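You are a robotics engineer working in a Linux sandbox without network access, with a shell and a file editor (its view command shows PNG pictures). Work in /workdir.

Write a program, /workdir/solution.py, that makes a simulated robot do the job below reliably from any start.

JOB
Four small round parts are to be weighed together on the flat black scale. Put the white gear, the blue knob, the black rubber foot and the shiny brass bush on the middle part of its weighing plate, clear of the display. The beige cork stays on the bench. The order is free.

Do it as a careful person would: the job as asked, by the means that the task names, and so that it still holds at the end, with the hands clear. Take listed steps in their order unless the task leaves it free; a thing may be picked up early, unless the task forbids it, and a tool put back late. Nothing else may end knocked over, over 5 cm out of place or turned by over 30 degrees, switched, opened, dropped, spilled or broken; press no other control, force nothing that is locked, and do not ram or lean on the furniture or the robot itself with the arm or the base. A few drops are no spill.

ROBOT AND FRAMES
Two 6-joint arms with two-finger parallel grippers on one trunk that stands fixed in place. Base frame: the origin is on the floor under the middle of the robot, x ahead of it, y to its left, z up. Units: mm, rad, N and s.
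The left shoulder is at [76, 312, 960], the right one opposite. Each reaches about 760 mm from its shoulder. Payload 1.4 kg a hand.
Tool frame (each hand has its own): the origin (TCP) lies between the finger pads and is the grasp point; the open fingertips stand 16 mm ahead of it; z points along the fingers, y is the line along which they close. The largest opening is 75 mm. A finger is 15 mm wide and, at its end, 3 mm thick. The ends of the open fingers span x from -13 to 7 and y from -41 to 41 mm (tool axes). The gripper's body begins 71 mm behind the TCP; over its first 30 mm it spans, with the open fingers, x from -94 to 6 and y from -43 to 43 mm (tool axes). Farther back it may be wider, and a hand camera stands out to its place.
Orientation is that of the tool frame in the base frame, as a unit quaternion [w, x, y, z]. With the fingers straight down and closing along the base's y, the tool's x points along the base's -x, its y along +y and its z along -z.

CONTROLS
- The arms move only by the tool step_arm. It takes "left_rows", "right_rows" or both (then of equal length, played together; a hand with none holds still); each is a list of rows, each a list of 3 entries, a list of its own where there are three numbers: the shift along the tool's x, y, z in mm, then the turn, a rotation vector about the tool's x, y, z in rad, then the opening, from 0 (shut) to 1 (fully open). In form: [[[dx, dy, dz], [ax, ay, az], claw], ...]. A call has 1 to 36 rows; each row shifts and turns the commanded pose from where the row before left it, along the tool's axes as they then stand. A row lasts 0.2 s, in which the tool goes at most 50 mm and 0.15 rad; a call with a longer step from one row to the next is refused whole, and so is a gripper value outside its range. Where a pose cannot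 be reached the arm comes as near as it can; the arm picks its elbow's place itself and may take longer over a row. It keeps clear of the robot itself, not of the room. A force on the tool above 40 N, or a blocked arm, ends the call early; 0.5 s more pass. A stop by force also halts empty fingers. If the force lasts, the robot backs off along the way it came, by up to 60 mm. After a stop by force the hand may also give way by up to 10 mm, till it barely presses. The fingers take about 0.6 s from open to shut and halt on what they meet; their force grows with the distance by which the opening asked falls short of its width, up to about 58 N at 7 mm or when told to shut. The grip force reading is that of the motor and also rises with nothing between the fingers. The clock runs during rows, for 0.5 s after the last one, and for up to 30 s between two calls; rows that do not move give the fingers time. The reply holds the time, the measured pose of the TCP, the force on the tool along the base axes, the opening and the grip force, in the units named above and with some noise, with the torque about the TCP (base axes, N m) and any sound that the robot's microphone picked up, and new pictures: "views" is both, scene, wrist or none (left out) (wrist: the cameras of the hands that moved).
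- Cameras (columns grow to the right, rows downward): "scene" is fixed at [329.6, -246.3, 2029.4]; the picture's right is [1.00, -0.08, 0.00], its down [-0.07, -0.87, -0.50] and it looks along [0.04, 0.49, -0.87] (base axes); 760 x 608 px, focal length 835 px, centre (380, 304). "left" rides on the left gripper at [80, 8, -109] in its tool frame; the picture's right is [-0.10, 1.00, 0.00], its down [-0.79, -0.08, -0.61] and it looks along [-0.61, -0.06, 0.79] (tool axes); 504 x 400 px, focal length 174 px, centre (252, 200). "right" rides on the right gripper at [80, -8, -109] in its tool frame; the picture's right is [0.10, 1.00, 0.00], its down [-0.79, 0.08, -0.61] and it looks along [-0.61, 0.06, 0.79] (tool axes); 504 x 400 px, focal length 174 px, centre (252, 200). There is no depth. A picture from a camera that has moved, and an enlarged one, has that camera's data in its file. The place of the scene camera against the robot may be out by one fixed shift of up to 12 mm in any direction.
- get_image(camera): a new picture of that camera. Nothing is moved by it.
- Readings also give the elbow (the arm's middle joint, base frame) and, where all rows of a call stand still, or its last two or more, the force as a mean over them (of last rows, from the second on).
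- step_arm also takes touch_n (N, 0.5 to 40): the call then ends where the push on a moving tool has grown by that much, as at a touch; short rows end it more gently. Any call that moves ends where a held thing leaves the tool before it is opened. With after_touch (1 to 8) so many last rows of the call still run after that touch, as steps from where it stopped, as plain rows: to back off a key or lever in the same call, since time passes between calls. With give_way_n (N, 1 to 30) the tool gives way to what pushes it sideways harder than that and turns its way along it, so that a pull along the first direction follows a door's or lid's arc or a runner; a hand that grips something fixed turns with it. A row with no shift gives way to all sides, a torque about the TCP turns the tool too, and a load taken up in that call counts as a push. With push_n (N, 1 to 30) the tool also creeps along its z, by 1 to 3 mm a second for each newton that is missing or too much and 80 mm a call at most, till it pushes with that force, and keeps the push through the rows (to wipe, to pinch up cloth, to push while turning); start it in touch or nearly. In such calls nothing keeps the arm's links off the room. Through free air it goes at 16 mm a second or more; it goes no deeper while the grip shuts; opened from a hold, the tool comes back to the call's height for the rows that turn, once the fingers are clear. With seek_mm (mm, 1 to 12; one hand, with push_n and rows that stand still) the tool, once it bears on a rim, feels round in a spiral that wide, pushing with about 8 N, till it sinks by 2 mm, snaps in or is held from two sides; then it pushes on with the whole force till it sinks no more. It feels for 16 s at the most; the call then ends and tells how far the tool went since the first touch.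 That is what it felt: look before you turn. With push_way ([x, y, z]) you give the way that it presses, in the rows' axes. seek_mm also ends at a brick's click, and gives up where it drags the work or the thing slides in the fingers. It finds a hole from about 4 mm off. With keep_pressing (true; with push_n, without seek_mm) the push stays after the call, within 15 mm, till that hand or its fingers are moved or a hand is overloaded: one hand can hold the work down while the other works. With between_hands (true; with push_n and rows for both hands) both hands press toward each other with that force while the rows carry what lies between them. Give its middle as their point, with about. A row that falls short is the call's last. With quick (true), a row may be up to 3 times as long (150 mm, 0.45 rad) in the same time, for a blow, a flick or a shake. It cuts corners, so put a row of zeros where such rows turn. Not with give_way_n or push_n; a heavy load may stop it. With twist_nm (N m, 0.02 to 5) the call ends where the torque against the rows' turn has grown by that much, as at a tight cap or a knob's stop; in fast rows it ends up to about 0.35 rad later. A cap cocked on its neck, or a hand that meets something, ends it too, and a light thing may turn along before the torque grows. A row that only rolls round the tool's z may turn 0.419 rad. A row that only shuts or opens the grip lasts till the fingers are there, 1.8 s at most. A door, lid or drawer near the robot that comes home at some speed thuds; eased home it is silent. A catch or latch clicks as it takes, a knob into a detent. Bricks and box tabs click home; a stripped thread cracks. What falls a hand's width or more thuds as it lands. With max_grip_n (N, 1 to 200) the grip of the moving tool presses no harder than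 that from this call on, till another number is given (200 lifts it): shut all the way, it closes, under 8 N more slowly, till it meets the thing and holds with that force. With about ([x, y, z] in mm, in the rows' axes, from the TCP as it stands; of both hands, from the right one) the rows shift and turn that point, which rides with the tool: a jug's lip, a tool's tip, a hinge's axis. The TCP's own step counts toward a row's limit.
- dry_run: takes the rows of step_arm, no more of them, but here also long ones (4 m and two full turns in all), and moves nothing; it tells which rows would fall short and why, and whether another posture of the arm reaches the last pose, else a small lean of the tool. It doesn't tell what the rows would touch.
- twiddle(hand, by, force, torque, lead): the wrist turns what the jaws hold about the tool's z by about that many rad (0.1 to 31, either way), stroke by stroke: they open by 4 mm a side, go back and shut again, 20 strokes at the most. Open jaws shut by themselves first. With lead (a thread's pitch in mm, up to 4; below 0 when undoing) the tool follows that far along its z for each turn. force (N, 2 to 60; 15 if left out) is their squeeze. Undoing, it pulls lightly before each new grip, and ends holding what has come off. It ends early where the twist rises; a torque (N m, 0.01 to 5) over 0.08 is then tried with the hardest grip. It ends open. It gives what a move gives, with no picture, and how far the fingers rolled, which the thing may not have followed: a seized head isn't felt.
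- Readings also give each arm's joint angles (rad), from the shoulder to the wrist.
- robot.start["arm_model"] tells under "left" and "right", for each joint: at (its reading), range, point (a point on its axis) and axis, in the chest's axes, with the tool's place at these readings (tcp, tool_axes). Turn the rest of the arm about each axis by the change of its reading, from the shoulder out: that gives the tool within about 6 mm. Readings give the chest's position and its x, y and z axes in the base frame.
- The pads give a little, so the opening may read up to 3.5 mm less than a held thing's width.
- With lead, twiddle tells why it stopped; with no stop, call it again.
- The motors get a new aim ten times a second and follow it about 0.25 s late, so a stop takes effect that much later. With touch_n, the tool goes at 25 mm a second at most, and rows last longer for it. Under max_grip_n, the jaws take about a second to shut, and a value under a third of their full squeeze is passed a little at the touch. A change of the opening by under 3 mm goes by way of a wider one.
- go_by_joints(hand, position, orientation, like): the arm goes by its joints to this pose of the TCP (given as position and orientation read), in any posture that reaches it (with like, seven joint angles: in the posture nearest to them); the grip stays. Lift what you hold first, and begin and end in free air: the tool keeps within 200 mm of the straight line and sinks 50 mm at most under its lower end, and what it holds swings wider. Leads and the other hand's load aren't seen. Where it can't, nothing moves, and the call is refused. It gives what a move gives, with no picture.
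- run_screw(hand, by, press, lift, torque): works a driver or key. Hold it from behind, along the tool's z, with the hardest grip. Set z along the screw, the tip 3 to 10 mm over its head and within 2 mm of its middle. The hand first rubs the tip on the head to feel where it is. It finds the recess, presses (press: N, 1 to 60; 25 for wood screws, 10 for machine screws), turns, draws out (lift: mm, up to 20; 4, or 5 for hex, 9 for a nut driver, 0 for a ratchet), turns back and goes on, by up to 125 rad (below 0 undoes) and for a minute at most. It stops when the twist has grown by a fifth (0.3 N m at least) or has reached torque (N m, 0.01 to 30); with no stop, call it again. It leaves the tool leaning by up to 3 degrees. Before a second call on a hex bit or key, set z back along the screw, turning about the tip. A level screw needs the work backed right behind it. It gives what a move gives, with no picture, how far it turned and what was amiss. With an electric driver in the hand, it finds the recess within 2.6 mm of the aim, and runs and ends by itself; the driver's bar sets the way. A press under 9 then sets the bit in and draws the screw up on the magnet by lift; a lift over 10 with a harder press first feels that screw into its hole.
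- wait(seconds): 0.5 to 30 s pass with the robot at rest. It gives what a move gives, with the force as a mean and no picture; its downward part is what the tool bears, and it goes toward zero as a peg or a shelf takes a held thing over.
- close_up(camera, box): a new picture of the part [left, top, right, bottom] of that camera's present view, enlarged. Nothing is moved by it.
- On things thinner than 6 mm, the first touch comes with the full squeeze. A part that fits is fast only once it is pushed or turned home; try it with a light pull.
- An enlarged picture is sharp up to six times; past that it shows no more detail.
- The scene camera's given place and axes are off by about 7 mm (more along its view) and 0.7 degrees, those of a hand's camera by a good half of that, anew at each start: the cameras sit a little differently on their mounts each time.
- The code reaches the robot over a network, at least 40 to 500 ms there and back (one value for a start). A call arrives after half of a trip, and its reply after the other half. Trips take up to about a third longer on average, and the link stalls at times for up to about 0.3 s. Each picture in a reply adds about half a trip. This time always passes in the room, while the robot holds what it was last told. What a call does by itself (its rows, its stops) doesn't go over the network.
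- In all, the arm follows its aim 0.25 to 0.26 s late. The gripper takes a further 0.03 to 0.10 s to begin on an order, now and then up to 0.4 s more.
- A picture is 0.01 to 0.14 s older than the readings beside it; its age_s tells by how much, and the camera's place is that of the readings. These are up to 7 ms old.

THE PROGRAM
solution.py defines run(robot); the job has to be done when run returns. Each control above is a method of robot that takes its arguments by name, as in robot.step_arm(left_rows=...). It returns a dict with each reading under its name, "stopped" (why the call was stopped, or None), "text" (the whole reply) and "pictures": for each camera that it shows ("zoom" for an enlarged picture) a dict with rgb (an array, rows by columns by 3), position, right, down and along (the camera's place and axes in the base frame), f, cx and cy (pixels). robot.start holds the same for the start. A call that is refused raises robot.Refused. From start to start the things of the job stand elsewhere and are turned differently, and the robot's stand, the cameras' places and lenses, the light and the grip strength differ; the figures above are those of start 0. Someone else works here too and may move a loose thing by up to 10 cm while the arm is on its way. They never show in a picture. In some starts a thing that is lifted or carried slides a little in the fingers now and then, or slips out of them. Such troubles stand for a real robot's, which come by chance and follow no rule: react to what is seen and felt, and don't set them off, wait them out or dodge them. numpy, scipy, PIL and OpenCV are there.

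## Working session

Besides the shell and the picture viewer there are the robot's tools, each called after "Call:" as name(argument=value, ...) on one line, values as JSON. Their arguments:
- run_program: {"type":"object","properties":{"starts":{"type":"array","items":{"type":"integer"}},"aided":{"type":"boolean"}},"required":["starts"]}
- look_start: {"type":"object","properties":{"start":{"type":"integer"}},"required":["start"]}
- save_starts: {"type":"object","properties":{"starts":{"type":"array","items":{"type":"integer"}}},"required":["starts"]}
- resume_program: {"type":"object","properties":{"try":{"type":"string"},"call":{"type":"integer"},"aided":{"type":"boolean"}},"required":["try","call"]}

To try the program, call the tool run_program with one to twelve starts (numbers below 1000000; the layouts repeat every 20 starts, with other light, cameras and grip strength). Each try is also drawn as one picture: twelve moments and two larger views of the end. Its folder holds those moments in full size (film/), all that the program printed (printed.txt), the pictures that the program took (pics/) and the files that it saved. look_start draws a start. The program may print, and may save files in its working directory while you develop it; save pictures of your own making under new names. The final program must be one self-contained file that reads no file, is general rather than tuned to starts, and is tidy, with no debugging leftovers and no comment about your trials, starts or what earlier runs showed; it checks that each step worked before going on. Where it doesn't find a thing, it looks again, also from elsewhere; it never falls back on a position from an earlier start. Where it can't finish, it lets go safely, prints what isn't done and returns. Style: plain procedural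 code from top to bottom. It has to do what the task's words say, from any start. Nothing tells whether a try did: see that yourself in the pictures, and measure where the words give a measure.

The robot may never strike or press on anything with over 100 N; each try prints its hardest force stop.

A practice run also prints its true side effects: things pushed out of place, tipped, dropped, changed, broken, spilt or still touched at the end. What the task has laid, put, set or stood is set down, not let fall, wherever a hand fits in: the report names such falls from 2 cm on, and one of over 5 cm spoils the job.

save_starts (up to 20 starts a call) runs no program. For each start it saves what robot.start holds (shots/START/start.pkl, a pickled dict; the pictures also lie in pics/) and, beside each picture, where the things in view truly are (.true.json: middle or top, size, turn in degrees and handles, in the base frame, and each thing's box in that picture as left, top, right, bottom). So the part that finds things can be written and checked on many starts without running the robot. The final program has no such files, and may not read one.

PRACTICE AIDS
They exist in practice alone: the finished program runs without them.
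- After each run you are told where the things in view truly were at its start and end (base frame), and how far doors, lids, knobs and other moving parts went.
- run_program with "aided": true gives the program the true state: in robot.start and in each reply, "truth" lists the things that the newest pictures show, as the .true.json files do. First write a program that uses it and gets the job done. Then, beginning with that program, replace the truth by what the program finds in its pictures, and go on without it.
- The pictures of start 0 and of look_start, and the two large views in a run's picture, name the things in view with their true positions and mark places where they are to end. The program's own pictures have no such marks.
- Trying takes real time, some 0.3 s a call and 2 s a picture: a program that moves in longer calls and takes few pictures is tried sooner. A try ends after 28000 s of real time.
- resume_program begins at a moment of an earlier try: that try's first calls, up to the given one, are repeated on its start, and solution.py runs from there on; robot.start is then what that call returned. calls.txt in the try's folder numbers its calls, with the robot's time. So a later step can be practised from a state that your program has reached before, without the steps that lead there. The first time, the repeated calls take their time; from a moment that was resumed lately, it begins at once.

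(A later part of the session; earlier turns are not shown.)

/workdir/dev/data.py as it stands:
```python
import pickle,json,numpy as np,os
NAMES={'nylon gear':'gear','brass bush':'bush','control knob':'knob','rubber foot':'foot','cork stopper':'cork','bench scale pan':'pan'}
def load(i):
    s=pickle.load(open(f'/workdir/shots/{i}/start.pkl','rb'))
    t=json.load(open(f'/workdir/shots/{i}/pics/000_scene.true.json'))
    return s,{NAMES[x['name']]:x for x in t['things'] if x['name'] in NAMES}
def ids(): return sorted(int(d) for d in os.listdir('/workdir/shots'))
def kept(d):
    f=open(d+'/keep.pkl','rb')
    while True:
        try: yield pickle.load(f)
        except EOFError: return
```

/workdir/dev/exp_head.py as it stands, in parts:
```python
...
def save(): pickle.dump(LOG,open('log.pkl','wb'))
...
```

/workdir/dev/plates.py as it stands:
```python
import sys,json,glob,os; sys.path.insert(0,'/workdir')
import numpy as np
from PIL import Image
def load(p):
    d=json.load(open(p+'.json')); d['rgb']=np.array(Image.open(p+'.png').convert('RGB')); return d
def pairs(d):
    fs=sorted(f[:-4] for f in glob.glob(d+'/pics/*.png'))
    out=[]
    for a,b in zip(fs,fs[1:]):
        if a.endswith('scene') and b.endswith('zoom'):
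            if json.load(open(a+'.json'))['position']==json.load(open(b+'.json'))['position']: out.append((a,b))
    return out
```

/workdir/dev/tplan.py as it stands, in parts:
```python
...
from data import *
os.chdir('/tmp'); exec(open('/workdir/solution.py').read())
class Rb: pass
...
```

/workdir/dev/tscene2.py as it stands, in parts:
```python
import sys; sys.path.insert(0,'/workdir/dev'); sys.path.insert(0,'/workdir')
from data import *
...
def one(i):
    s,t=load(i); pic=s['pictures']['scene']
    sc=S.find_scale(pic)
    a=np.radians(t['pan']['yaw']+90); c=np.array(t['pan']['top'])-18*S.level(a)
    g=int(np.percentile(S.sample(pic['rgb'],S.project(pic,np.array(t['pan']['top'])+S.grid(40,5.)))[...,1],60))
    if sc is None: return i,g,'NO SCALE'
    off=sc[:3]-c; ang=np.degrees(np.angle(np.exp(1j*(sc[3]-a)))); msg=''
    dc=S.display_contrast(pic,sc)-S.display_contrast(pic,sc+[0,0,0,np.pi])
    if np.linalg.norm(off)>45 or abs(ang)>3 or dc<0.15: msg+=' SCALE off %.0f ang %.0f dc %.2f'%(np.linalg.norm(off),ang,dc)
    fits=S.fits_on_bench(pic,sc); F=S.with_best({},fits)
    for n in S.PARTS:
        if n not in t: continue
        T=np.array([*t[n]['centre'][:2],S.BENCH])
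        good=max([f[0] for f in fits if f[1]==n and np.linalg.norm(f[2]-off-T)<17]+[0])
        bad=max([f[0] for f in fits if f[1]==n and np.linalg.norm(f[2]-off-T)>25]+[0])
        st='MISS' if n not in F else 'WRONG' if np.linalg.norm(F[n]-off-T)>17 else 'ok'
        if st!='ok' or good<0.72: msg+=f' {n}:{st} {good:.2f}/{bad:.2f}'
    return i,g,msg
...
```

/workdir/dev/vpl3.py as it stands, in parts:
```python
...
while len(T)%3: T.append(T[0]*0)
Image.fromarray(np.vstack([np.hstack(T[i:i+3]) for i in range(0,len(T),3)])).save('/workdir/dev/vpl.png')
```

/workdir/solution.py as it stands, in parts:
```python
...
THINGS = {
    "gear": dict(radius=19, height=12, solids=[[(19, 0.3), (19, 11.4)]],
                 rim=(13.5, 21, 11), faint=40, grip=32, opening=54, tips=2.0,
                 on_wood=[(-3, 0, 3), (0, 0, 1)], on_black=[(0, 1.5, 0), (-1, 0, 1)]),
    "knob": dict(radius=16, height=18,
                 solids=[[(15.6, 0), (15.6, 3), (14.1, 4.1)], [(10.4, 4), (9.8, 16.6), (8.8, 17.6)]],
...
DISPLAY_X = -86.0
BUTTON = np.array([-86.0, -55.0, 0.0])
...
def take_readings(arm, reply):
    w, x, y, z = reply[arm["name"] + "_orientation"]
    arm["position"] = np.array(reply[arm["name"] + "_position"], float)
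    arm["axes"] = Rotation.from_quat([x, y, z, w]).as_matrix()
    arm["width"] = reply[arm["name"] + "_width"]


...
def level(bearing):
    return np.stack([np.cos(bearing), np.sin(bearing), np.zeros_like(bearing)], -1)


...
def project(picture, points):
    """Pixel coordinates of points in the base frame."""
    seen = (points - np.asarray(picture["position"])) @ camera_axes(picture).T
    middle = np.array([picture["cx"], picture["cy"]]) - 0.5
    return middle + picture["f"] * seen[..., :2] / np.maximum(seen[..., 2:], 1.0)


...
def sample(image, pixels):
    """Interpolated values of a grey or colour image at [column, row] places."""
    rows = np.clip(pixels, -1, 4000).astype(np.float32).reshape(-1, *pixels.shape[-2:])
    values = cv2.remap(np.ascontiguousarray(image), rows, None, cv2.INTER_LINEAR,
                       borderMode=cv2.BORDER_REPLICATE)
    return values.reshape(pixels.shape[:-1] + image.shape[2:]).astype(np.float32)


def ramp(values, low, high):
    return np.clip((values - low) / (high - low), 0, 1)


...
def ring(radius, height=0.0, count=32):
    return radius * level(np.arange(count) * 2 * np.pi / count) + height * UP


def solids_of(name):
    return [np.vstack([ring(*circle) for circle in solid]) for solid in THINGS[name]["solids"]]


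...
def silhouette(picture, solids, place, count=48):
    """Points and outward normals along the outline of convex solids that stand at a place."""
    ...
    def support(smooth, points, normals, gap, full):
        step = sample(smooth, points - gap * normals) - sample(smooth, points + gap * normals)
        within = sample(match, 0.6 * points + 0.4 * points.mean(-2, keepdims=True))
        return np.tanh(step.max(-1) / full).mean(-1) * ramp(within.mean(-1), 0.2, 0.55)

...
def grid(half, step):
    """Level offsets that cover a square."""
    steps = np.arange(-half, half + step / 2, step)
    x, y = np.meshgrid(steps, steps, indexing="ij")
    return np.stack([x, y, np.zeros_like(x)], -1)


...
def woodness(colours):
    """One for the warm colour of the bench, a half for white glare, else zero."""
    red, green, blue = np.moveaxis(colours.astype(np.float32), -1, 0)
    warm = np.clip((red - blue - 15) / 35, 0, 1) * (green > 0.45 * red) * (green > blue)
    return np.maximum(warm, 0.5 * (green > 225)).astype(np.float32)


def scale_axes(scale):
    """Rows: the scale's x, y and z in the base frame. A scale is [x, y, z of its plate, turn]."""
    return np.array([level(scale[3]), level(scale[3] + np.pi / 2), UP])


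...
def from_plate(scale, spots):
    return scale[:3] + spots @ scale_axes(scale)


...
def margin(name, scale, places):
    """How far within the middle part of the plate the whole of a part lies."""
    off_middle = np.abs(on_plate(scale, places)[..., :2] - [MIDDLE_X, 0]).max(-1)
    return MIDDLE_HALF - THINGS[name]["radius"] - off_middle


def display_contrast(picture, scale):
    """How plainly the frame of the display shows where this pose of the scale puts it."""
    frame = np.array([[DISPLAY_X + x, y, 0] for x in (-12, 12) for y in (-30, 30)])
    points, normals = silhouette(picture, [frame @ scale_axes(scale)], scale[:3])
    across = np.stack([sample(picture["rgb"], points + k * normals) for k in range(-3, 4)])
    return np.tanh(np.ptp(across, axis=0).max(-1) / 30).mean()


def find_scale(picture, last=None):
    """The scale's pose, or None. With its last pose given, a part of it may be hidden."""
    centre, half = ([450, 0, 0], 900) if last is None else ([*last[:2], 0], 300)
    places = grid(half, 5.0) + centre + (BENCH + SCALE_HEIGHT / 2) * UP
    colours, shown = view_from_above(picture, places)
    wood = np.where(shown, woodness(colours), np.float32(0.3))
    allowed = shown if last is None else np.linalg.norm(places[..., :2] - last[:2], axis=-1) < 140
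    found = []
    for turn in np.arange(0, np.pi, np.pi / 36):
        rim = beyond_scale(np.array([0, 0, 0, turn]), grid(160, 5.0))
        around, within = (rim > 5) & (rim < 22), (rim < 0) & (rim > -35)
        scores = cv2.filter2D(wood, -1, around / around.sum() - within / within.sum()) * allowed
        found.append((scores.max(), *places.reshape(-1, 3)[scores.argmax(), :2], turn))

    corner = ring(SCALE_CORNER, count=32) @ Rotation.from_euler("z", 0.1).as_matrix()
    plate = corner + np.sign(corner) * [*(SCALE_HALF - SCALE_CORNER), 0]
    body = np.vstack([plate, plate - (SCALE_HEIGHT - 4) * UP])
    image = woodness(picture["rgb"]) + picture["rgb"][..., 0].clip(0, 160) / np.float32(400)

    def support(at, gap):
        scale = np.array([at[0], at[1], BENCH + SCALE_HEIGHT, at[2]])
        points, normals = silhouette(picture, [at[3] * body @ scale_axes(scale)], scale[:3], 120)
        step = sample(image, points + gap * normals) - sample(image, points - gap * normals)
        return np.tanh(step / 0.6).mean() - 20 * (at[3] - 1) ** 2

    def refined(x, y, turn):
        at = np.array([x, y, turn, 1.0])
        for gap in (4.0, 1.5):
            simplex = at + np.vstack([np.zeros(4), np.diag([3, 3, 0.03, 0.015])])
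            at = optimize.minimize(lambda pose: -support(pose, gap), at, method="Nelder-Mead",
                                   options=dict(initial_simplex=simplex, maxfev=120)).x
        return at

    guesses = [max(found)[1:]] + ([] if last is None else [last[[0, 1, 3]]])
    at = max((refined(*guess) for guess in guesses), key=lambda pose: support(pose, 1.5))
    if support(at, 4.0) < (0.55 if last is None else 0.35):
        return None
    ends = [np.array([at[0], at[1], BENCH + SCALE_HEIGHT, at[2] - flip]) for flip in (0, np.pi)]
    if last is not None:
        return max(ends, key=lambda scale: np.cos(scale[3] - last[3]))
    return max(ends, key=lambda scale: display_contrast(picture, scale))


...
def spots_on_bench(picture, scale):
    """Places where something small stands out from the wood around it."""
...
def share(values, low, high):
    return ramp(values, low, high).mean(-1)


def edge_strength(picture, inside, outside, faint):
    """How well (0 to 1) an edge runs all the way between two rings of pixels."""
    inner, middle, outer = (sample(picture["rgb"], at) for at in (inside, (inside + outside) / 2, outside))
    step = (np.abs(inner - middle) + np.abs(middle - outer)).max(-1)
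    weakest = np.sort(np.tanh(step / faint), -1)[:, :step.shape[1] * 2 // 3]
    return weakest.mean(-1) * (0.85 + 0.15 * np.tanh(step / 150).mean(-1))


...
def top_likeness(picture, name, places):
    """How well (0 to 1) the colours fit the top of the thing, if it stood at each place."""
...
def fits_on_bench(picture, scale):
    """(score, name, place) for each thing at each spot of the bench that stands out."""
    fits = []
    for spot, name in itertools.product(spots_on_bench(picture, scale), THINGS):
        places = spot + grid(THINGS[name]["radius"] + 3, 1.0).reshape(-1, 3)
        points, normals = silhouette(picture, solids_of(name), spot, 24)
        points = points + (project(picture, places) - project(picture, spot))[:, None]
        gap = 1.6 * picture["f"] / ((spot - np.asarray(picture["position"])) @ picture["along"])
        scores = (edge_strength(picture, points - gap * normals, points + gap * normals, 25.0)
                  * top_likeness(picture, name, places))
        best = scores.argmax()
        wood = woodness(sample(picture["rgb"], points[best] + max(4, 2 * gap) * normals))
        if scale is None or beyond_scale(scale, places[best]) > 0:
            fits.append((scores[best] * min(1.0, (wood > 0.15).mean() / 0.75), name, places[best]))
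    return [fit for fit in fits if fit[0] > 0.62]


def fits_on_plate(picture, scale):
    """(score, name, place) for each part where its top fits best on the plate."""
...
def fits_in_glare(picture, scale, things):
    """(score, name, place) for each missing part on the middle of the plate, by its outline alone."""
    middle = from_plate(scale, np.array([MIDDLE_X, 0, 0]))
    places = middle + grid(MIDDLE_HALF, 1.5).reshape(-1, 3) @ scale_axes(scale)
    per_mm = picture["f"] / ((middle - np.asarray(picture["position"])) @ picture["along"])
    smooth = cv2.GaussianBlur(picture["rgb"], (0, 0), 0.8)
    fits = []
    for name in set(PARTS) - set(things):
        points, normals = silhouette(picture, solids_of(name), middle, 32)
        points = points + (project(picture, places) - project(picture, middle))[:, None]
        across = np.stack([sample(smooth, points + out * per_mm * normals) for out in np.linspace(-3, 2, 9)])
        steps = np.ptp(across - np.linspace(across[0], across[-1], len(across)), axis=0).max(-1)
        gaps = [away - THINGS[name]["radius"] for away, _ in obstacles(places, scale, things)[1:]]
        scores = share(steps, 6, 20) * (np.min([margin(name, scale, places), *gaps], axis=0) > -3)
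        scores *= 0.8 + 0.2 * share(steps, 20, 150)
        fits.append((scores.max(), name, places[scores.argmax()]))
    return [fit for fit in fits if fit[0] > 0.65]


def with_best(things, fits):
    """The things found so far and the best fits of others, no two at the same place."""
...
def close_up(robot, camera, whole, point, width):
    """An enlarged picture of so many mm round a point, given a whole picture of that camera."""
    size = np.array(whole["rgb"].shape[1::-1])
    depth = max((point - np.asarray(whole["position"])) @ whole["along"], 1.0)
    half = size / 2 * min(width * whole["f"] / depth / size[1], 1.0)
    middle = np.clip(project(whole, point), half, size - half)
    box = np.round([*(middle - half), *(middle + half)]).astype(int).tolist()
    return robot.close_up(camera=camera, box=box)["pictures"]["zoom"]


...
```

```bash
cd /workdir && cat > dev/vsc.py <<'E'
import sys; sys.path.insert(0,'/workdir/dev'); sys.path.insert(0,'/workdir')
from data import *
import solution as S, cv2
from PIL import Image
T=[]
for i in map(int,sys.argv[1:]):
    s,t=load(i); pic=s['pictures']['scene']; c=S.project(pic,np.array(t['pan']['top']))
    h=int(210*pic['f']/((np.array(t['pan']['top'])-pic['position'])@pic['along']))
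    im=cv2.resize(cv2.getRectSubPix(np.ascontiguousarray(pic['rgb']),(2*h,int(1.7*h)),tuple(map(float,c))),(440,374),interpolation=cv2.INTER_CUBIC)
    cv2.putText(im,f'{i} h{h}',(5,20),0,0.6,(0,0,255),2); T.append(im)
while len(T)%3: T.append(T[0]*0)
Image.fromarray(np.vstack([np.hstack(T[i:i+3]) for i in range(0,len(T),3)])).save('/workdir/dev/vpl.png')
E
python dev/vsc.py 215 314 348 302 68 255 230 26 295
```

```text
(no output)
```

View /workdir/dev/vpl.png

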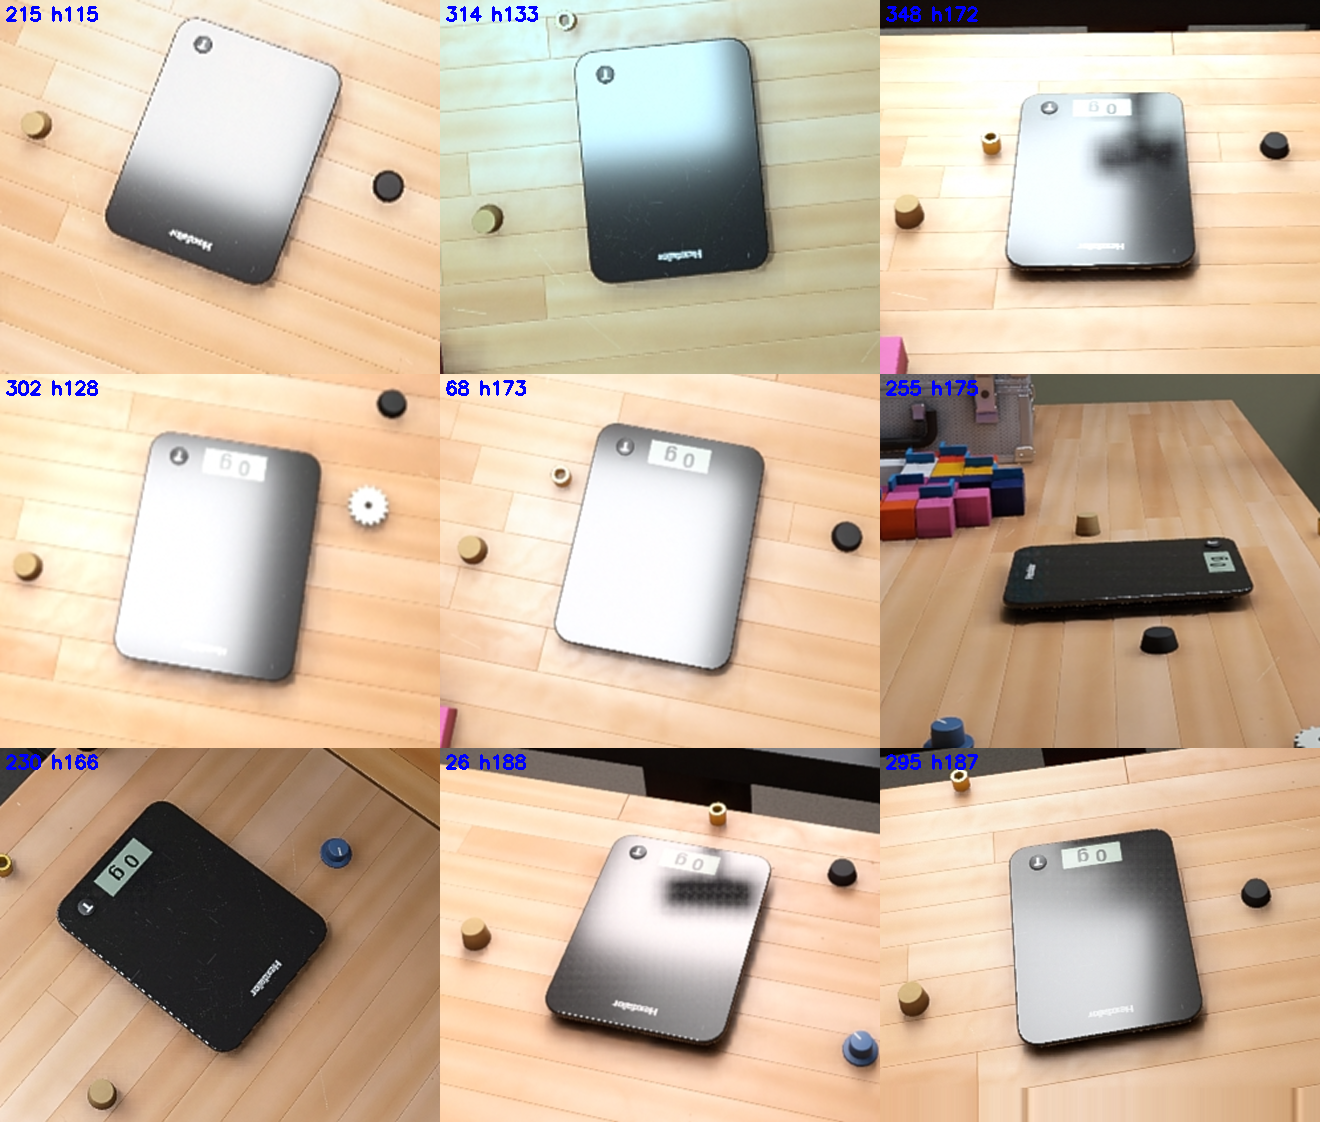

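```bash
cd /workdir && cat > dev/tsc3.py <<'E'
import sys; sys.path.insert(0,'/workdir/dev'); sys.path.insert(0,'/workdir')
from data import *
import solution as S, cv2, inspect
src=inspect.getsource(S.find_scale).replace("    if support(at, 4.0) <","    global DBG; DBG=(found,at,support,refined)\n    if support(at, 4.0) <")
exec(src,S.__dict__)
np.set_printoptions(precision=2,suppress=True)
for i in map(int,sys.argv[1:]):
    s,t=load(i); pic=s['pictures']['scene']; sc=S.find_scale(pic); found,at,sup,ref=S.DBG
    a=np.radians(t['pan']['yaw']+90); c=np.array(t['pan']['top'])-18*S.level(a)
    r=ref(c[0],c[1],a)
    print(i,'true',c[:2],'coarse',np.array(max(found)),'at',at,'%.2f %.2f'%(sup(at,4.),sup(at,1.5)),'from true',r,'%.2f %.2f'%(sup(r,4.),sup(r,1.5)),'cam',np.round(pic['position']))
    sc=np.array([r[0],r[1],938,r[2]]); print('   ',[(n,round(float(x),2),p[:2].round()) for x,n,p in S.fits_on_bench(pic,sc) if n!='cork'],{n:t[n]['centre'][:2] for n in S.PARTS if n in t})
E
python dev/tsc3.py 314 348 215 302 68 255
python - <<'E'
from PIL import Image
W=Image.new('RGB',(1400,560))
for k,i in enumerate((314,255)): W.paste(Image.open(f'/workdir/shots/{i}/pics/000_scene.png').convert('RGB').resize((700,560)),(700*k,0))
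W.save('/workdir/dev/vpl.png')
E
```

```text
314 true [660. -10.] coarse [  0.53 315.   370.     0.  ] at [314.35 366.31   0.01   0.98] 0.46 0.44 from true [656.42   0.63   0.03   0.98] 0.27 0.34 cam [ 600.   95. 1933.]
    [('knob', 0.93, array([812., 313.])), ('gear', 0.85, array([550., 317.])), ('foot', 0.81, array([436.,  -8.])), ('bush', 0.74, array([511., -88.]))] {'gear': [558.0, 303.0], 'knob': [820.0, 299.0], 'foot': [446.0, -19.0], 'bush': [518.0, -100.0]}
348 true [560. -50.] coarse [  0.5  260.   310.     1.57] at [254.05 305.     1.55   0.99] 0.47 0.46 from true [560.11 -48.72  -0.01   1.01] 0.59 0.64 cam [1142.  -28. 1590.]
    [('foot', 0.97, array([518., 128.])), ('knob', 0.93, array([638., 267.])), ('gear', 0.9, array([528., 256.])), ('gear', 0.9, array([529., 256.]))] {'gear': [526.0, 256.0], 'knob': [636.0, 269.0], 'foot': [519.0, 126.0], 'bush': [513.0, -162.0]}
215 true [560. -19.] coarse [  0.61 545.   -25.     0.  ] at [541.44 -28.74   0.01   1.01] 0.65 0.81 from true [562.18 -28.52   0.01   1.02] 0.34 0.39 cam [ 573.  114. 2014.]
    [('foot', 0.98, array([522., 132.])), ('knob', 0.93, array([667., 280.])), ('bush', 0.86, array([ 322., -162.])), ('gear', 0.85, array([427., 329.]))] {'gear': [446.0, 337.0], 'knob': [684.0, 288.0], 'foot': [540.0, 140.0], 'bush': [341.0, -153.0]}
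302 true [560.  -7.] coarse [  0.67 570.    -5.     0.  ] at [570.92  -9.4    0.     1.  ] 0.76 0.84 from true [570.92  -9.43   0.     1.  ] 0.76 0.84 cam [ 716.   56. 1947.]
    [('knob', 0.93, array([778., 192.])), ('foot', 0.96, array([394., 136.])), ('gear', 0.83, array([503., 125.])), ('bush', 0.89, array([ 354., -165.]))] {'gear': [492.0, 127.0], 'knob': [768.0, 194.0], 'foot': [384.0, 138.0], 'bush': [343.0, -165.0]}
68 true [560. -50.] coarse [  0.62 565.   -50.     0.  ] at [561.28 -51.88  -0.01   1.01] 0.77 0.76 from true [561.27 -51.92  -0.01   1.01] 0.77 0.76 cam [ 739.   32. 1886.]
    [('foot', 0.97, array([520., 124.])), ('knob', 0.91, array([638., 264.])), ('gear', 0.86, array([528., 254.])), ('bush', 0.85, array([ 512., -162.]))] {'gear': [526.0, 256.0], 'knob': [636.0, 269.0], 'foot': [519.0, 126.0], 'bush': [513.0, -162.0]}
255 true [560. -19.] coarse [  0.75 550.   -20.     0.  ] at [552.3   11.61  -0.     0.99] 0.94 0.85 from true [552.38  11.72  -0.     0.99] 0.94 0.85 cam [ 568.  947. 1246.]
    [('knob', 0.92, array([675., 307.])), ('knob', 0.95, array([675., 305.])), ('foot', 0.71, array([532., 166.])), ('gear', 0.88, array([439., 355.]))] {'gear': [446.0, 337.0], 'knob': [684.0, 288.0], 'foot': [540.0, 140.0], 'bush': [341.0, -153.0]}
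```

View /workdir/dev/vpl.png

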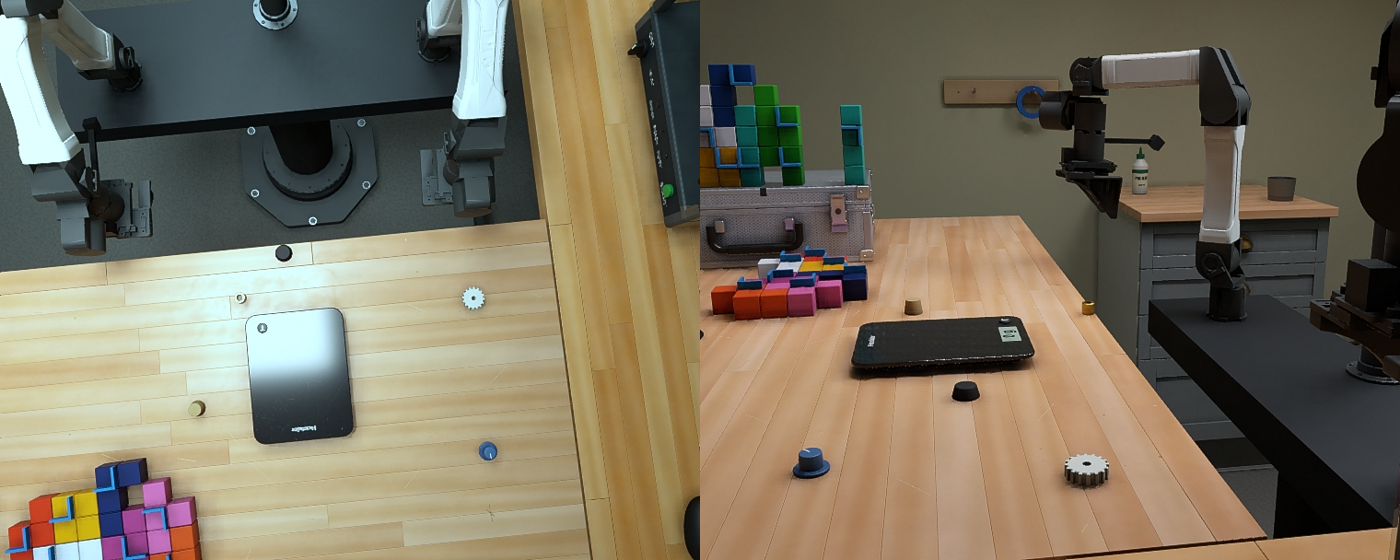

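```bash
cd /workdir && python - <<'E'
s=open('solution.py').read()
def rep(a,b):
    global s
    assert s.count(a)==1,a
    s=s.replace(a,b)
i=s.index('def display_contrast'); j=s.index('def find_scale')
s=s[:i]+'''def edge_steps(picture, points, reaches):
    """How much the colour changes within its reach to either side of each point, apart from even shading."""
    smooth = cv2.GaussianBlur(picture["rgb"], (0, 0), 0.8)
    across = np.stack([sample(smooth, points + k * reaches) for k in np.linspace(-1, 1, 9)])
    return np.ptp(across - np.linspace(across[0], across[-1], len(across)), axis=0).max(-1)


def display_contrast(picture, scale):
    """How plainly the display and the button show where this pose of the scale puts them."""
    frame = np.array([[DISPLAY_X + x, y, 0] for x in (-12, 12) for y in (-30, 30)])
    marks = [mark @ scale_axes(scale) for mark in (frame, BUTTON + ring(7.0))]
    points, normals = silhouette(picture, marks, scale[:3])
    return share(edge_steps(picture, points, 4 * normals), 5, 20)


'''+s[j:]
rep('''    allowed = shown if last''','''    edges = cv2.morphologyEx(picture["rgb"], cv2.MORPH_GRADIENT, np.ones((5, 5))).max(-1)
    edges = ramp(sample(edges, project(picture, places)), 25, 70) * shown
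    allowed = shown if last''')
rep('''        scores = cv2.filter2D(wood, -1, around / around.sum() - within / within.sum()) * allowed
''','''        along, beside = np.abs(rim) < 3, np.abs(np.abs(rim) - 16) < 3
        scores = allowed * (cv2.filter2D(wood, -1, around / around.sum() - within / within.sum())
                            + cv2.filter2D(edges, -1, along / along.sum() - beside / beside.sum()) / 2)
''')
rep('''        return np.tanh(step / 0.6).mean() - 20 * (at[3] - 1) ** 2
''','''        # Under glare, all that shows of the scale is a thin dark rim.
        across = sample(picture["rgb"], points + np.linspace(-gap, gap, 9)[:, None, None] * normals)[..., 1]
        dark_rim = 0.85 * np.tanh((across[-1] - across.min(0) - 15) / 40)
        return np.maximum(np.tanh(step / 0.6), dark_rim).mean() - 20 * (at[3] - 1) ** 2
''')
rep('''    smooth = cv2.GaussianBlur(picture["rgb"], (0, 0), 0.8)
    fits = []
''','''    fits = []
''')
rep('''        across = np.stack([sample(smooth, points + out * per_mm * normals) for out in np.linspace(-3, 2, 9)])
        steps = np.ptp(across - np.linspace(across[0], across[-1], len(across)), axis=0).max(-1)
''','''        steps = edge_steps(picture, points - 0.5 * per_mm * normals, 2.5 * per_mm * normals)
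''')
open('solution.py','w').write(s)
E
python dev/tsc3.py 314 348 215 302 68 255 | grep true; sed -i 's/dc<0.15/dc<0.35/' dev/tscene2.py; time python dev/tscene2.py 0
```

```text
314 true [660. -10.] coarse [  0.74 655.     0.     0.  ] at [653.11   3.6    0.01   1.  ] 0.81 0.81 from true [653.13   3.6    0.01   1.  ] 0.81 0.81 cam [ 600.   95. 1933.]
348 true [560. -50.] coarse [  0.77 555.   -50.     0.  ] at [560.17 -48.67  -0.01   1.01] 0.78 0.72 from true [560.32 -48.56  -0.     1.01] 0.78 0.72 cam [1142.  -28. 1590.]
215 true [560. -19.] coarse [  1.05 545.   -25.     0.  ] at [541.58 -27.99   0.01   1.01] 0.81 0.86 from true [541.3  -28.39   0.01   1.01] 0.82 0.86 cam [ 573.  114. 2014.]
302 true [560.  -7.] coarse [  1.13 570.   -10.     0.  ] at [570.97  -8.72   0.01   1.  ] 0.84 0.87 from true [570.89  -9.04   0.     1.  ] 0.85 0.87 cam [ 716.   56. 1947.]
68 true [560. -50.] coarse [  1.07 560.   -50.     0.  ] at [561.44 -51.65  -0.01   1.01] 0.88 0.80 from true [561.44 -51.65  -0.01   1.01] 0.88 0.80 cam [ 739.   32. 1886.]
255 true [560. -19.] coarse [  1.08 550.   -25.     0.  ] at [552.27  11.61  -0.     0.99] 0.96 0.86 from true [528.47  11.33  -0.01   1.01] 0.68 0.65 cam [ 568.  947. 1246.]
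10 44  gear:MISS 0.00/0.00 foot:MISS 0.00/0.00
26 240  bush:ok 0.64/0.00
30 33  gear:ok 0.67/0.00
36 43  foot:ok 0.70/0.00
50 36  gear:MISS 0.00/0.00 foot:MISS 0.00/0.00
56 37  foot:MISS 0.00/0.00
58 57  gear:MISS 0.00/0.00 foot:MISS 0.00/0.00
70 35  gear:ok 0.70/0.00
210 133  gear:ok 0.71/0.00
230 30  gear:MISS 0.00/0.00
255 45  foot:ok 0.71/0.00 bush:MISS 0.00/0.00
341 63 NO SCALE
348 250  bush:MISS 0.00/0.00
160 glare: [(8, 150), (11, 201), (26, 240), (59, 209), (68, 253), (210, 133), (215, 232), (232, 150), (288, 169), (295, 217), (302, 254), (348, 250), (355, 165)]
real	2m54.981s
user	5m37.604s
sys	0m1.887s
```

```bash
cd /workdir && cat > dev/tsc4.py <<'E'
# the scale as found with an arm over it, from its true last pose and from a displaced one
import sys; sys.path.insert(0,'/workdir/dev')
from plates import *
import solution as S, solution_run033 as O, pickle, cv2
from multiprocessing import Pool
def one(L):
    d=L[0][0]; paired={a for _,a,_,_ in L}; out=[]
    sc={M:M.find_scale(load(L[0][1])) for M in (O,S)}
    fs=[f[:-4] for f in sorted(glob.glob(d+'/pics/*_scene.png'))[2:] if f[:-4] not in paired]
    rs=np.random.RandomState(1)
    for k,f in enumerate(fs):
        pic=load(f); a=rs.rand()*6.28; sh=np.array([np.cos(a),np.sin(a),0,0])*rs.uniform(25,100); r=[]
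        for M,shift in ((S,0*sh),(S,sh),(O,sh))[:3 if k==0 else 1]:
            now=M.find_scale(pic,sc[M]+shift); r.append(-1 if now is None else np.linalg.norm((now-sc[M])*[1,1,0,60]))
        out.append((f[-28:],r))
    return out
if __name__=='__main__':
    cv2.setNumThreads(1)
    D=pickle.load(open('/tmp/plates.pkl','rb'))
    R=sum(Pool(2).map(one,[L for d,L in D.items() if L and int(d.split('/')[-1][:3])>=23]),[])
    e=np.array([r[0] for _,r in R]); print(len(e),np.percentile(e,[0,50,90,99,100]).round(1),[(f,round(r[0],1)) for f,r in R if not 0<=r[0]<8])
    m=np.array([r[1:] for _,r in R if len(r)>1]); print('moved',len(m),'bad new/old',((m<0)|(m>10)).sum(0),[(f,np.round(r,0)) for f,r in R if len(r)>1 and not 0<=r[1]<10])
E
time python dev/tsc4.py
```

```text
258 [0.  0.5 1.2 4.2 5.8] []
moved 64 bad new/old [1 1] [('/029_start124/pics/037_scene', array([ 1., 12., 12.]))]
real	1m20.364s
user	2m34.805s
sys	0m1.751s
```

```bash
cd /workdir && python dev/tsc3.py 341; python dev/vsc.py 341 348 210; sed -n '/^def find_scale/,/^def bench_grid/p' solution.py | head -30
```

```text
341 true [560. -18.] coarse [  1.11 580.     5.     0.  ] at [578.21   7.72   0.01   1.  ] 0.47 0.54 from true [557.72 -12.03   0.01   1.  ] 0.59 0.54 cam [ 484. -815. 1507.]
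    [('bush', 0.95, array([ 446., -178.])), ('foot', 0.96, array([510., 160.])), ('gear', 0.88, array([411., 219.])), ('knob', 0.89, array([633., 133.])), ('gear', 0.87, array([412., 218.])), ('gear', 0.87, array([412., 218.]))] {'gear': [395.0, 205.0], 'knob': [613.0, 119.0], 'foot': [492.0, 149.0], 'bush': [429.0, -183.0]}
def find_scale(picture, last=None):
    """The scale's pose, or None. With its last pose given, a part of it may be hidden."""
    centre, half = ([450, 0, 0], 900) if last is None else ([*last[:2], 0], 300)
    places = grid(half, 5.0) + centre + (BENCH + SCALE_HEIGHT / 2) * UP
    colours, shown = view_from_above(picture, places)
    wood = np.where(shown, woodness(colours), np.float32(0.3))
    edges = cv2.morphologyEx(picture["rgb"], cv2.MORPH_GRADIENT, np.ones((5, 5))).max(-1)
    edges = ramp(sample(edges, project(picture, places)), 25, 70) * shown
    allowed = shown if last is None else np.linalg.norm(places[..., :2] - last[:2], axis=-1) < 140
    found = []
    for turn in np.arange(0, np.pi, np.pi / 36):
        rim = beyond_scale(np.array([0, 0, 0, turn]), grid(160, 5.0))
        around, within = (rim > 5) & (rim < 22), (rim < 0) & (rim > -35)
        along, beside = np.abs(rim) < 3, np.abs(np.abs(rim) - 16) < 3
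        scores = allowed * (cv2.filter2D(wood, -1, around / around.sum() - within / within.sum())
                            + cv2.filter2D(edges, -1, along / along.sum() - beside / beside.sum()) / 2)
        found.append((scores.max(), *places.reshape(-1, 3)[scores.argmax(), :2], turn))

    corner = ring(SCALE_CORNER, count=32) @ Rotation.from_euler("z", 0.1).as_matrix()
    plate = corner + np.sign(corner) * [*(SCALE_HALF - SCALE_CORNER), 0]
    body = np.vstack([plate, plate - (SCALE_HEIGHT - 4) * UP])
    image = woodness(picture["rgb"]) + picture["rgb"][..., 0].clip(0, 160) / np.float32(400)

    def support(at, gap):
        scale = np.array([at[0], at[1], BENCH + SCALE_HEIGHT, at[2]])
        points, normals = silhouette(picture, [at[3] * body @ scale_axes(scale)], scale[:3], 120)
        step = sample(image, points + gap * normals) - sample(image, points - gap * normals)
        # Under glare, all that shows of the scale is a thin dark rim.
        across = sample(picture["rgb"], points + np.linspace(-gap, gap, 9)[:, None, None] * normals)[..., 1]
        dark_rim = 0.85 * np.tanh((across[-1] - across.min(0) - 15) / 40)
```

View /workdir/dev/vpl.png

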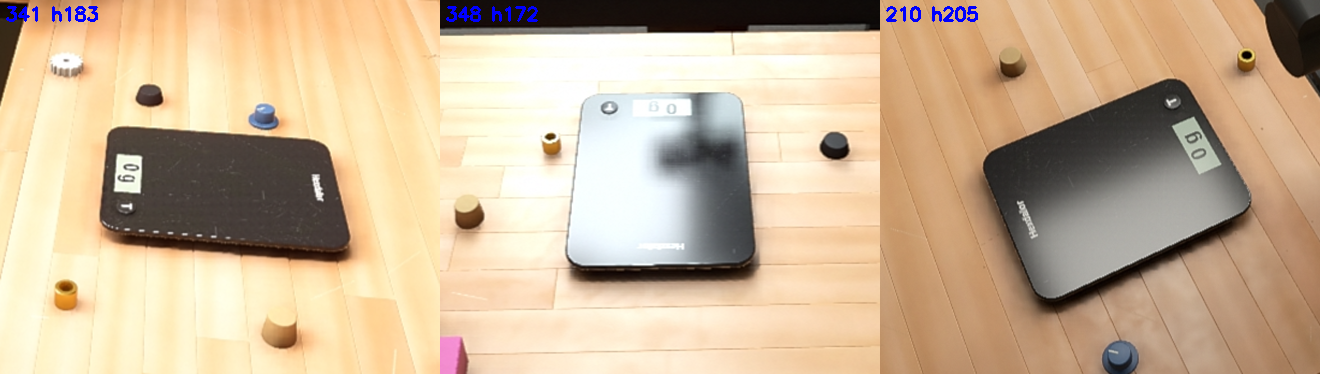

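```bash
cd /workdir && sed -i 's/for gap in (4.0, 1.5):/for gap in (10.0, 4.0, 1.5):/' solution.py && python dev/tsc3.py 341 255 314 348 | grep true; python - <<'E'
import sys; sys.path.insert(0,'dev')
from data import *
import solution as S
for i in (348,26,255,314):
    s,t=load(i); pic=s['pictures']['scene']; sc=S.find_scale(pic)
    off=S.from_plate(sc,np.array([18,0,0]))-t['pan']['top']; T=np.array([*t['bush']['centre'][:2],920])+off
    sp=S.spots_on_bench(pic,sc); print(i,len(sp),np.linalg.norm(sp-T,axis=1).min().round())
    places=T+S.grid(12,1.).reshape(-1,3); p,n=S.silhouette(pic,S.solids_of('bush'),T,24); p=p+(S.project(pic,places)-S.project(pic,T))[:,None]
    gap=1.6*pic['f']/((T-pic['position'])@pic['along']); e=S.edge_strength(pic,p-gap*n,p+gap*n,25.); l=S.top_likeness(pic,'bush',places); b=(e*l).argmax()
    print('  ',e[b].round(2),l[b].round(2),e.max().round(2),l.max().round(2),(S.woodness(S.sample(pic['rgb'],p[b]+max(4,2*gap)*n))>.15).mean(),(places[b]-T).round())
E
python dev/tscene2.py 0; python dev/tsc4.py
```

```text
341 true [560. -18.] coarse [  1.11 580.     5.     0.  ] at [578.51 -11.4    0.     1.  ] 0.92 0.86 from true [578.24 -11.5    0.01   1.01] 0.92 0.85 cam [ 484. -815. 1507.]
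255 true [560. -19.] coarse [  1.08 550.   -25.     0.  ] at [552.35  11.81  -0.     0.99] 0.96 0.86 from true [552.31  11.65  -0.     0.99] 0.96 0.86 cam [ 568.  947. 1246.]
314 true [660. -10.] coarse [  0.74 655.     0.     0.  ] at [652.58   3.08  -0.     1.01] 0.81 0.81 from true [653.07   3.49   0.01   1.  ] 0.81 0.81 cam [ 600.   95. 1933.]
348 true [560. -50.] coarse [  0.77 555.   -50.     0.  ] at [560.06 -48.64  -0.01   1.01] 0.79 0.72 from true [560.2  -48.67  -0.01   1.01] 0.78 0.72 cam [1142.  -28. 1590.]
348 40 12.0
   0.84 1.0 0.89 1.0 1.0 [-4.  0.  0.]
26 40 17.0
   0.94 1.0 0.94 1.0 0.7083333333333334 [-2. -4.  0.]
255 40 24.0
   0.87 1.0 0.88 1.0 0.5833333333333334 [ 1. -8.  0.]
314 40 6.0
   0.81 0.93 0.82 0.95 0.8333333333333334 [ 1. -1.  0.]
10 44  gear:MISS 0.00/0.00 foot:MISS 0.00/0.00
26 240  bush:ok 0.64/0.00
30 33  gear:ok 0.67/0.00
36 43  foot:ok 0.70/0.00
50 36  gear:MISS 0.00/0.00 foot:MISS 0.00/0.00
56 37  foot:MISS 0.00/0.00
58 57  gear:MISS 0.00/0.00 foot:MISS 0.00/0.00
70 35  gear:ok 0.70/0.00
210 133  gear:ok 0.71/0.00
230 30  gear:MISS 0.00/0.00
255 45  foot:ok 0.71/0.00 bush:MISS 0.00/0.00
348 250  bush:MISS 0.00/0.00
160 glare: [(8, 150), (11, 201), (26, 240), (59, 209), (68, 253), (210, 133), (215, 232), (232, 150), (288, 169), (295, 217), (302, 254), (348, 250), (355, 165)]
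258 [ 0.   0.5  1.3  8.2 26.6] [('/023_start113/pics/080_scene', np.float64(8.1)), ('/029_start123/pics/079_scene', np.float64(26.6)), ('/029_start124/pics/037_scene', np.float64(11.8)), ('/032_start153/pics/080_scene', np.float64(8.3))]
moved 64 bad new/old [0 1] []
```

```bash
cd /workdir && python - <<'E'
s=open('solution.py').read()
def rep(a,b):
    global s
    assert s.count(a)==1,a
    s=s.replace(a,b)
rep('''    def refined(x, y, turn):
        at = np.array([x, y, turn, 1.0])
        for gap in (10.0, 4.0, 1.5):
''','''    def refined(guess, gaps):
        at = np.array([*guess, 1.0])
        for gap in gaps:
''')
rep('''    guesses = [max(found)[1:]] + ([] if last is None else [last[[0, 1, 3]]])
    at = max((refined(*guess) for guess in guesses), key=lambda pose: support(pose, 1.5))
''','''    at = refined(max(found)[1:], (10.0, 4.0, 1.5))
    if last is not None:
        at = max(at, refined(last[[0, 1, 3]], (4.0, 1.5)), key=lambda pose: support(pose, 1.5))
''')
rep('''        places = spot + grid(THINGS[name]["radius"] + 3, 1.0).reshape(-1, 3)
''','''        places = spot + grid(22, 1.0).reshape(-1, 3)
''')
open('solution.py','w').write(s)
E
sed -i "s/if st!='ok' or good<0.72:/if st!='ok' or good<0.72 or bad>0.68:/" dev/tscene2.py; python dev/tscene2.py 0; python dev/tsc4.py
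```

```text
10 44  gear:MISS 0.00/0.00 foot:MISS 0.00/0.00
30 33  gear:ok 0.67/0.00
36 43  foot:ok 0.69/0.00
50 36  gear:MISS 0.00/0.00 foot:MISS 0.00/0.00
56 37  foot:MISS 0.00/0.00
58 57  gear:MISS 0.00/0.00 foot:MISS 0.00/0.00
70 35  gear:ok 0.70/0.00
210 133  gear:ok 0.71/0.00
224 39  foot:ok 0.95/0.84
230 30  gear:MISS 0.00/0.00
237 39  foot:ok 0.97/0.74
255 45  bush:ok 0.68/0.00
160 glare: [(8, 150), (11, 201), (26, 240), (59, 209), (68, 253), (210, 133), (215, 232), (232, 150), (288, 169), (295, 217), (302, 254), (348, 250), (355, 165)]
258 [0.  0.5 1.2 4.1 5.8] []
moved 64 bad new/old [0 1] []
```

```bash
cd /workdir && python dev/tsc3.py 224 237 | grep -o "('foot', [^]]*]" ; cat > dev/tsurv.py <<'E'
import sys; sys.path.insert(0,'/workdir/dev')
from plates import *
import solution as S, solution_run033 as O, pickle, cv2
from multiprocessing import Pool
def one(L):
    out=[]
    for d,a,b,sc in (L[0],L[-1]):
        pic,pl=load(a),load(b); ns=S.find_scale(pic)
        if ns is None or np.linalg.norm((ns-sc)*[1,1,0,60])>3: out.append(f'{a[-28:]} scale {ns} {sc}'); continue
        fb=S.fits_on_bench(pic,ns); T=S.with_best({},fb+S.fits_on_plate(pl,ns)); T=S.with_best(T,S.fits_in_glare(pl,ns,T))
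        on=[n for n in S.PARTS if n in T and S.margin(n,ns,T[n])>0]; miss=set(S.PARTS)-set(T)
        false=[(n,round(float(s),2),p[:2].round()) for s,n,p in fb if n in on]
        if miss or false or len(on)!=(0 if a==L[0][1] else 4): out.append(f'{a[-28:]} on {on} missing {miss} false {false}')
    return out
if __name__=='__main__':
    cv2.setNumThreads(1)
    D=pickle.load(open('/tmp/plates.pkl','rb'))
    print(*sum(Pool(2).map(one,[L for d,L in D.items() if L and d.split('/')[-1][:3] not in ('019','020')]),[]),sep='\n')
E
time python dev/tsurv.py
```

```text
/018_start109/pics/004_scene scale [ 5.60074400e+02 -1.84846915e+01  9.38000000e+02 -7.96767911e-03] [ 5.60490610e+02 -1.29415935e+01  9.38000000e+02 -1.63740193e-02]
/018_start109/pics/207_scene scale [ 5.60509455e+02 -1.82961000e+01  9.38000000e+02 -7.75041484e-03] [ 5.61009524e+02 -1.48025197e+01  9.38000000e+02 -1.42998208e-02]
/023_start113/pics/215_scene on ['gear', 'knob', 'foot', 'bush'] missing set() false [('foot', 0.67, array([875., 694.])), ('foot', 0.65, array([875., 694.]))]
/033_start166/pics/005_scene on [] missing {'foot'} false []
/033_start168/pics/263_scene on ['knob', 'foot', 'bush'] missing {'gear'} false []Traceback (most recent call last):
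  File "/workdir/dev/tsc3.py", line 10, in <module>
    r=ref(c[0],c[1],a)
TypeError: find_scale.<locals>.refined() takes 2 positional arguments but 3 were given

real	5m0.173s
user	8m52.111s
sys	0m7.728s
```

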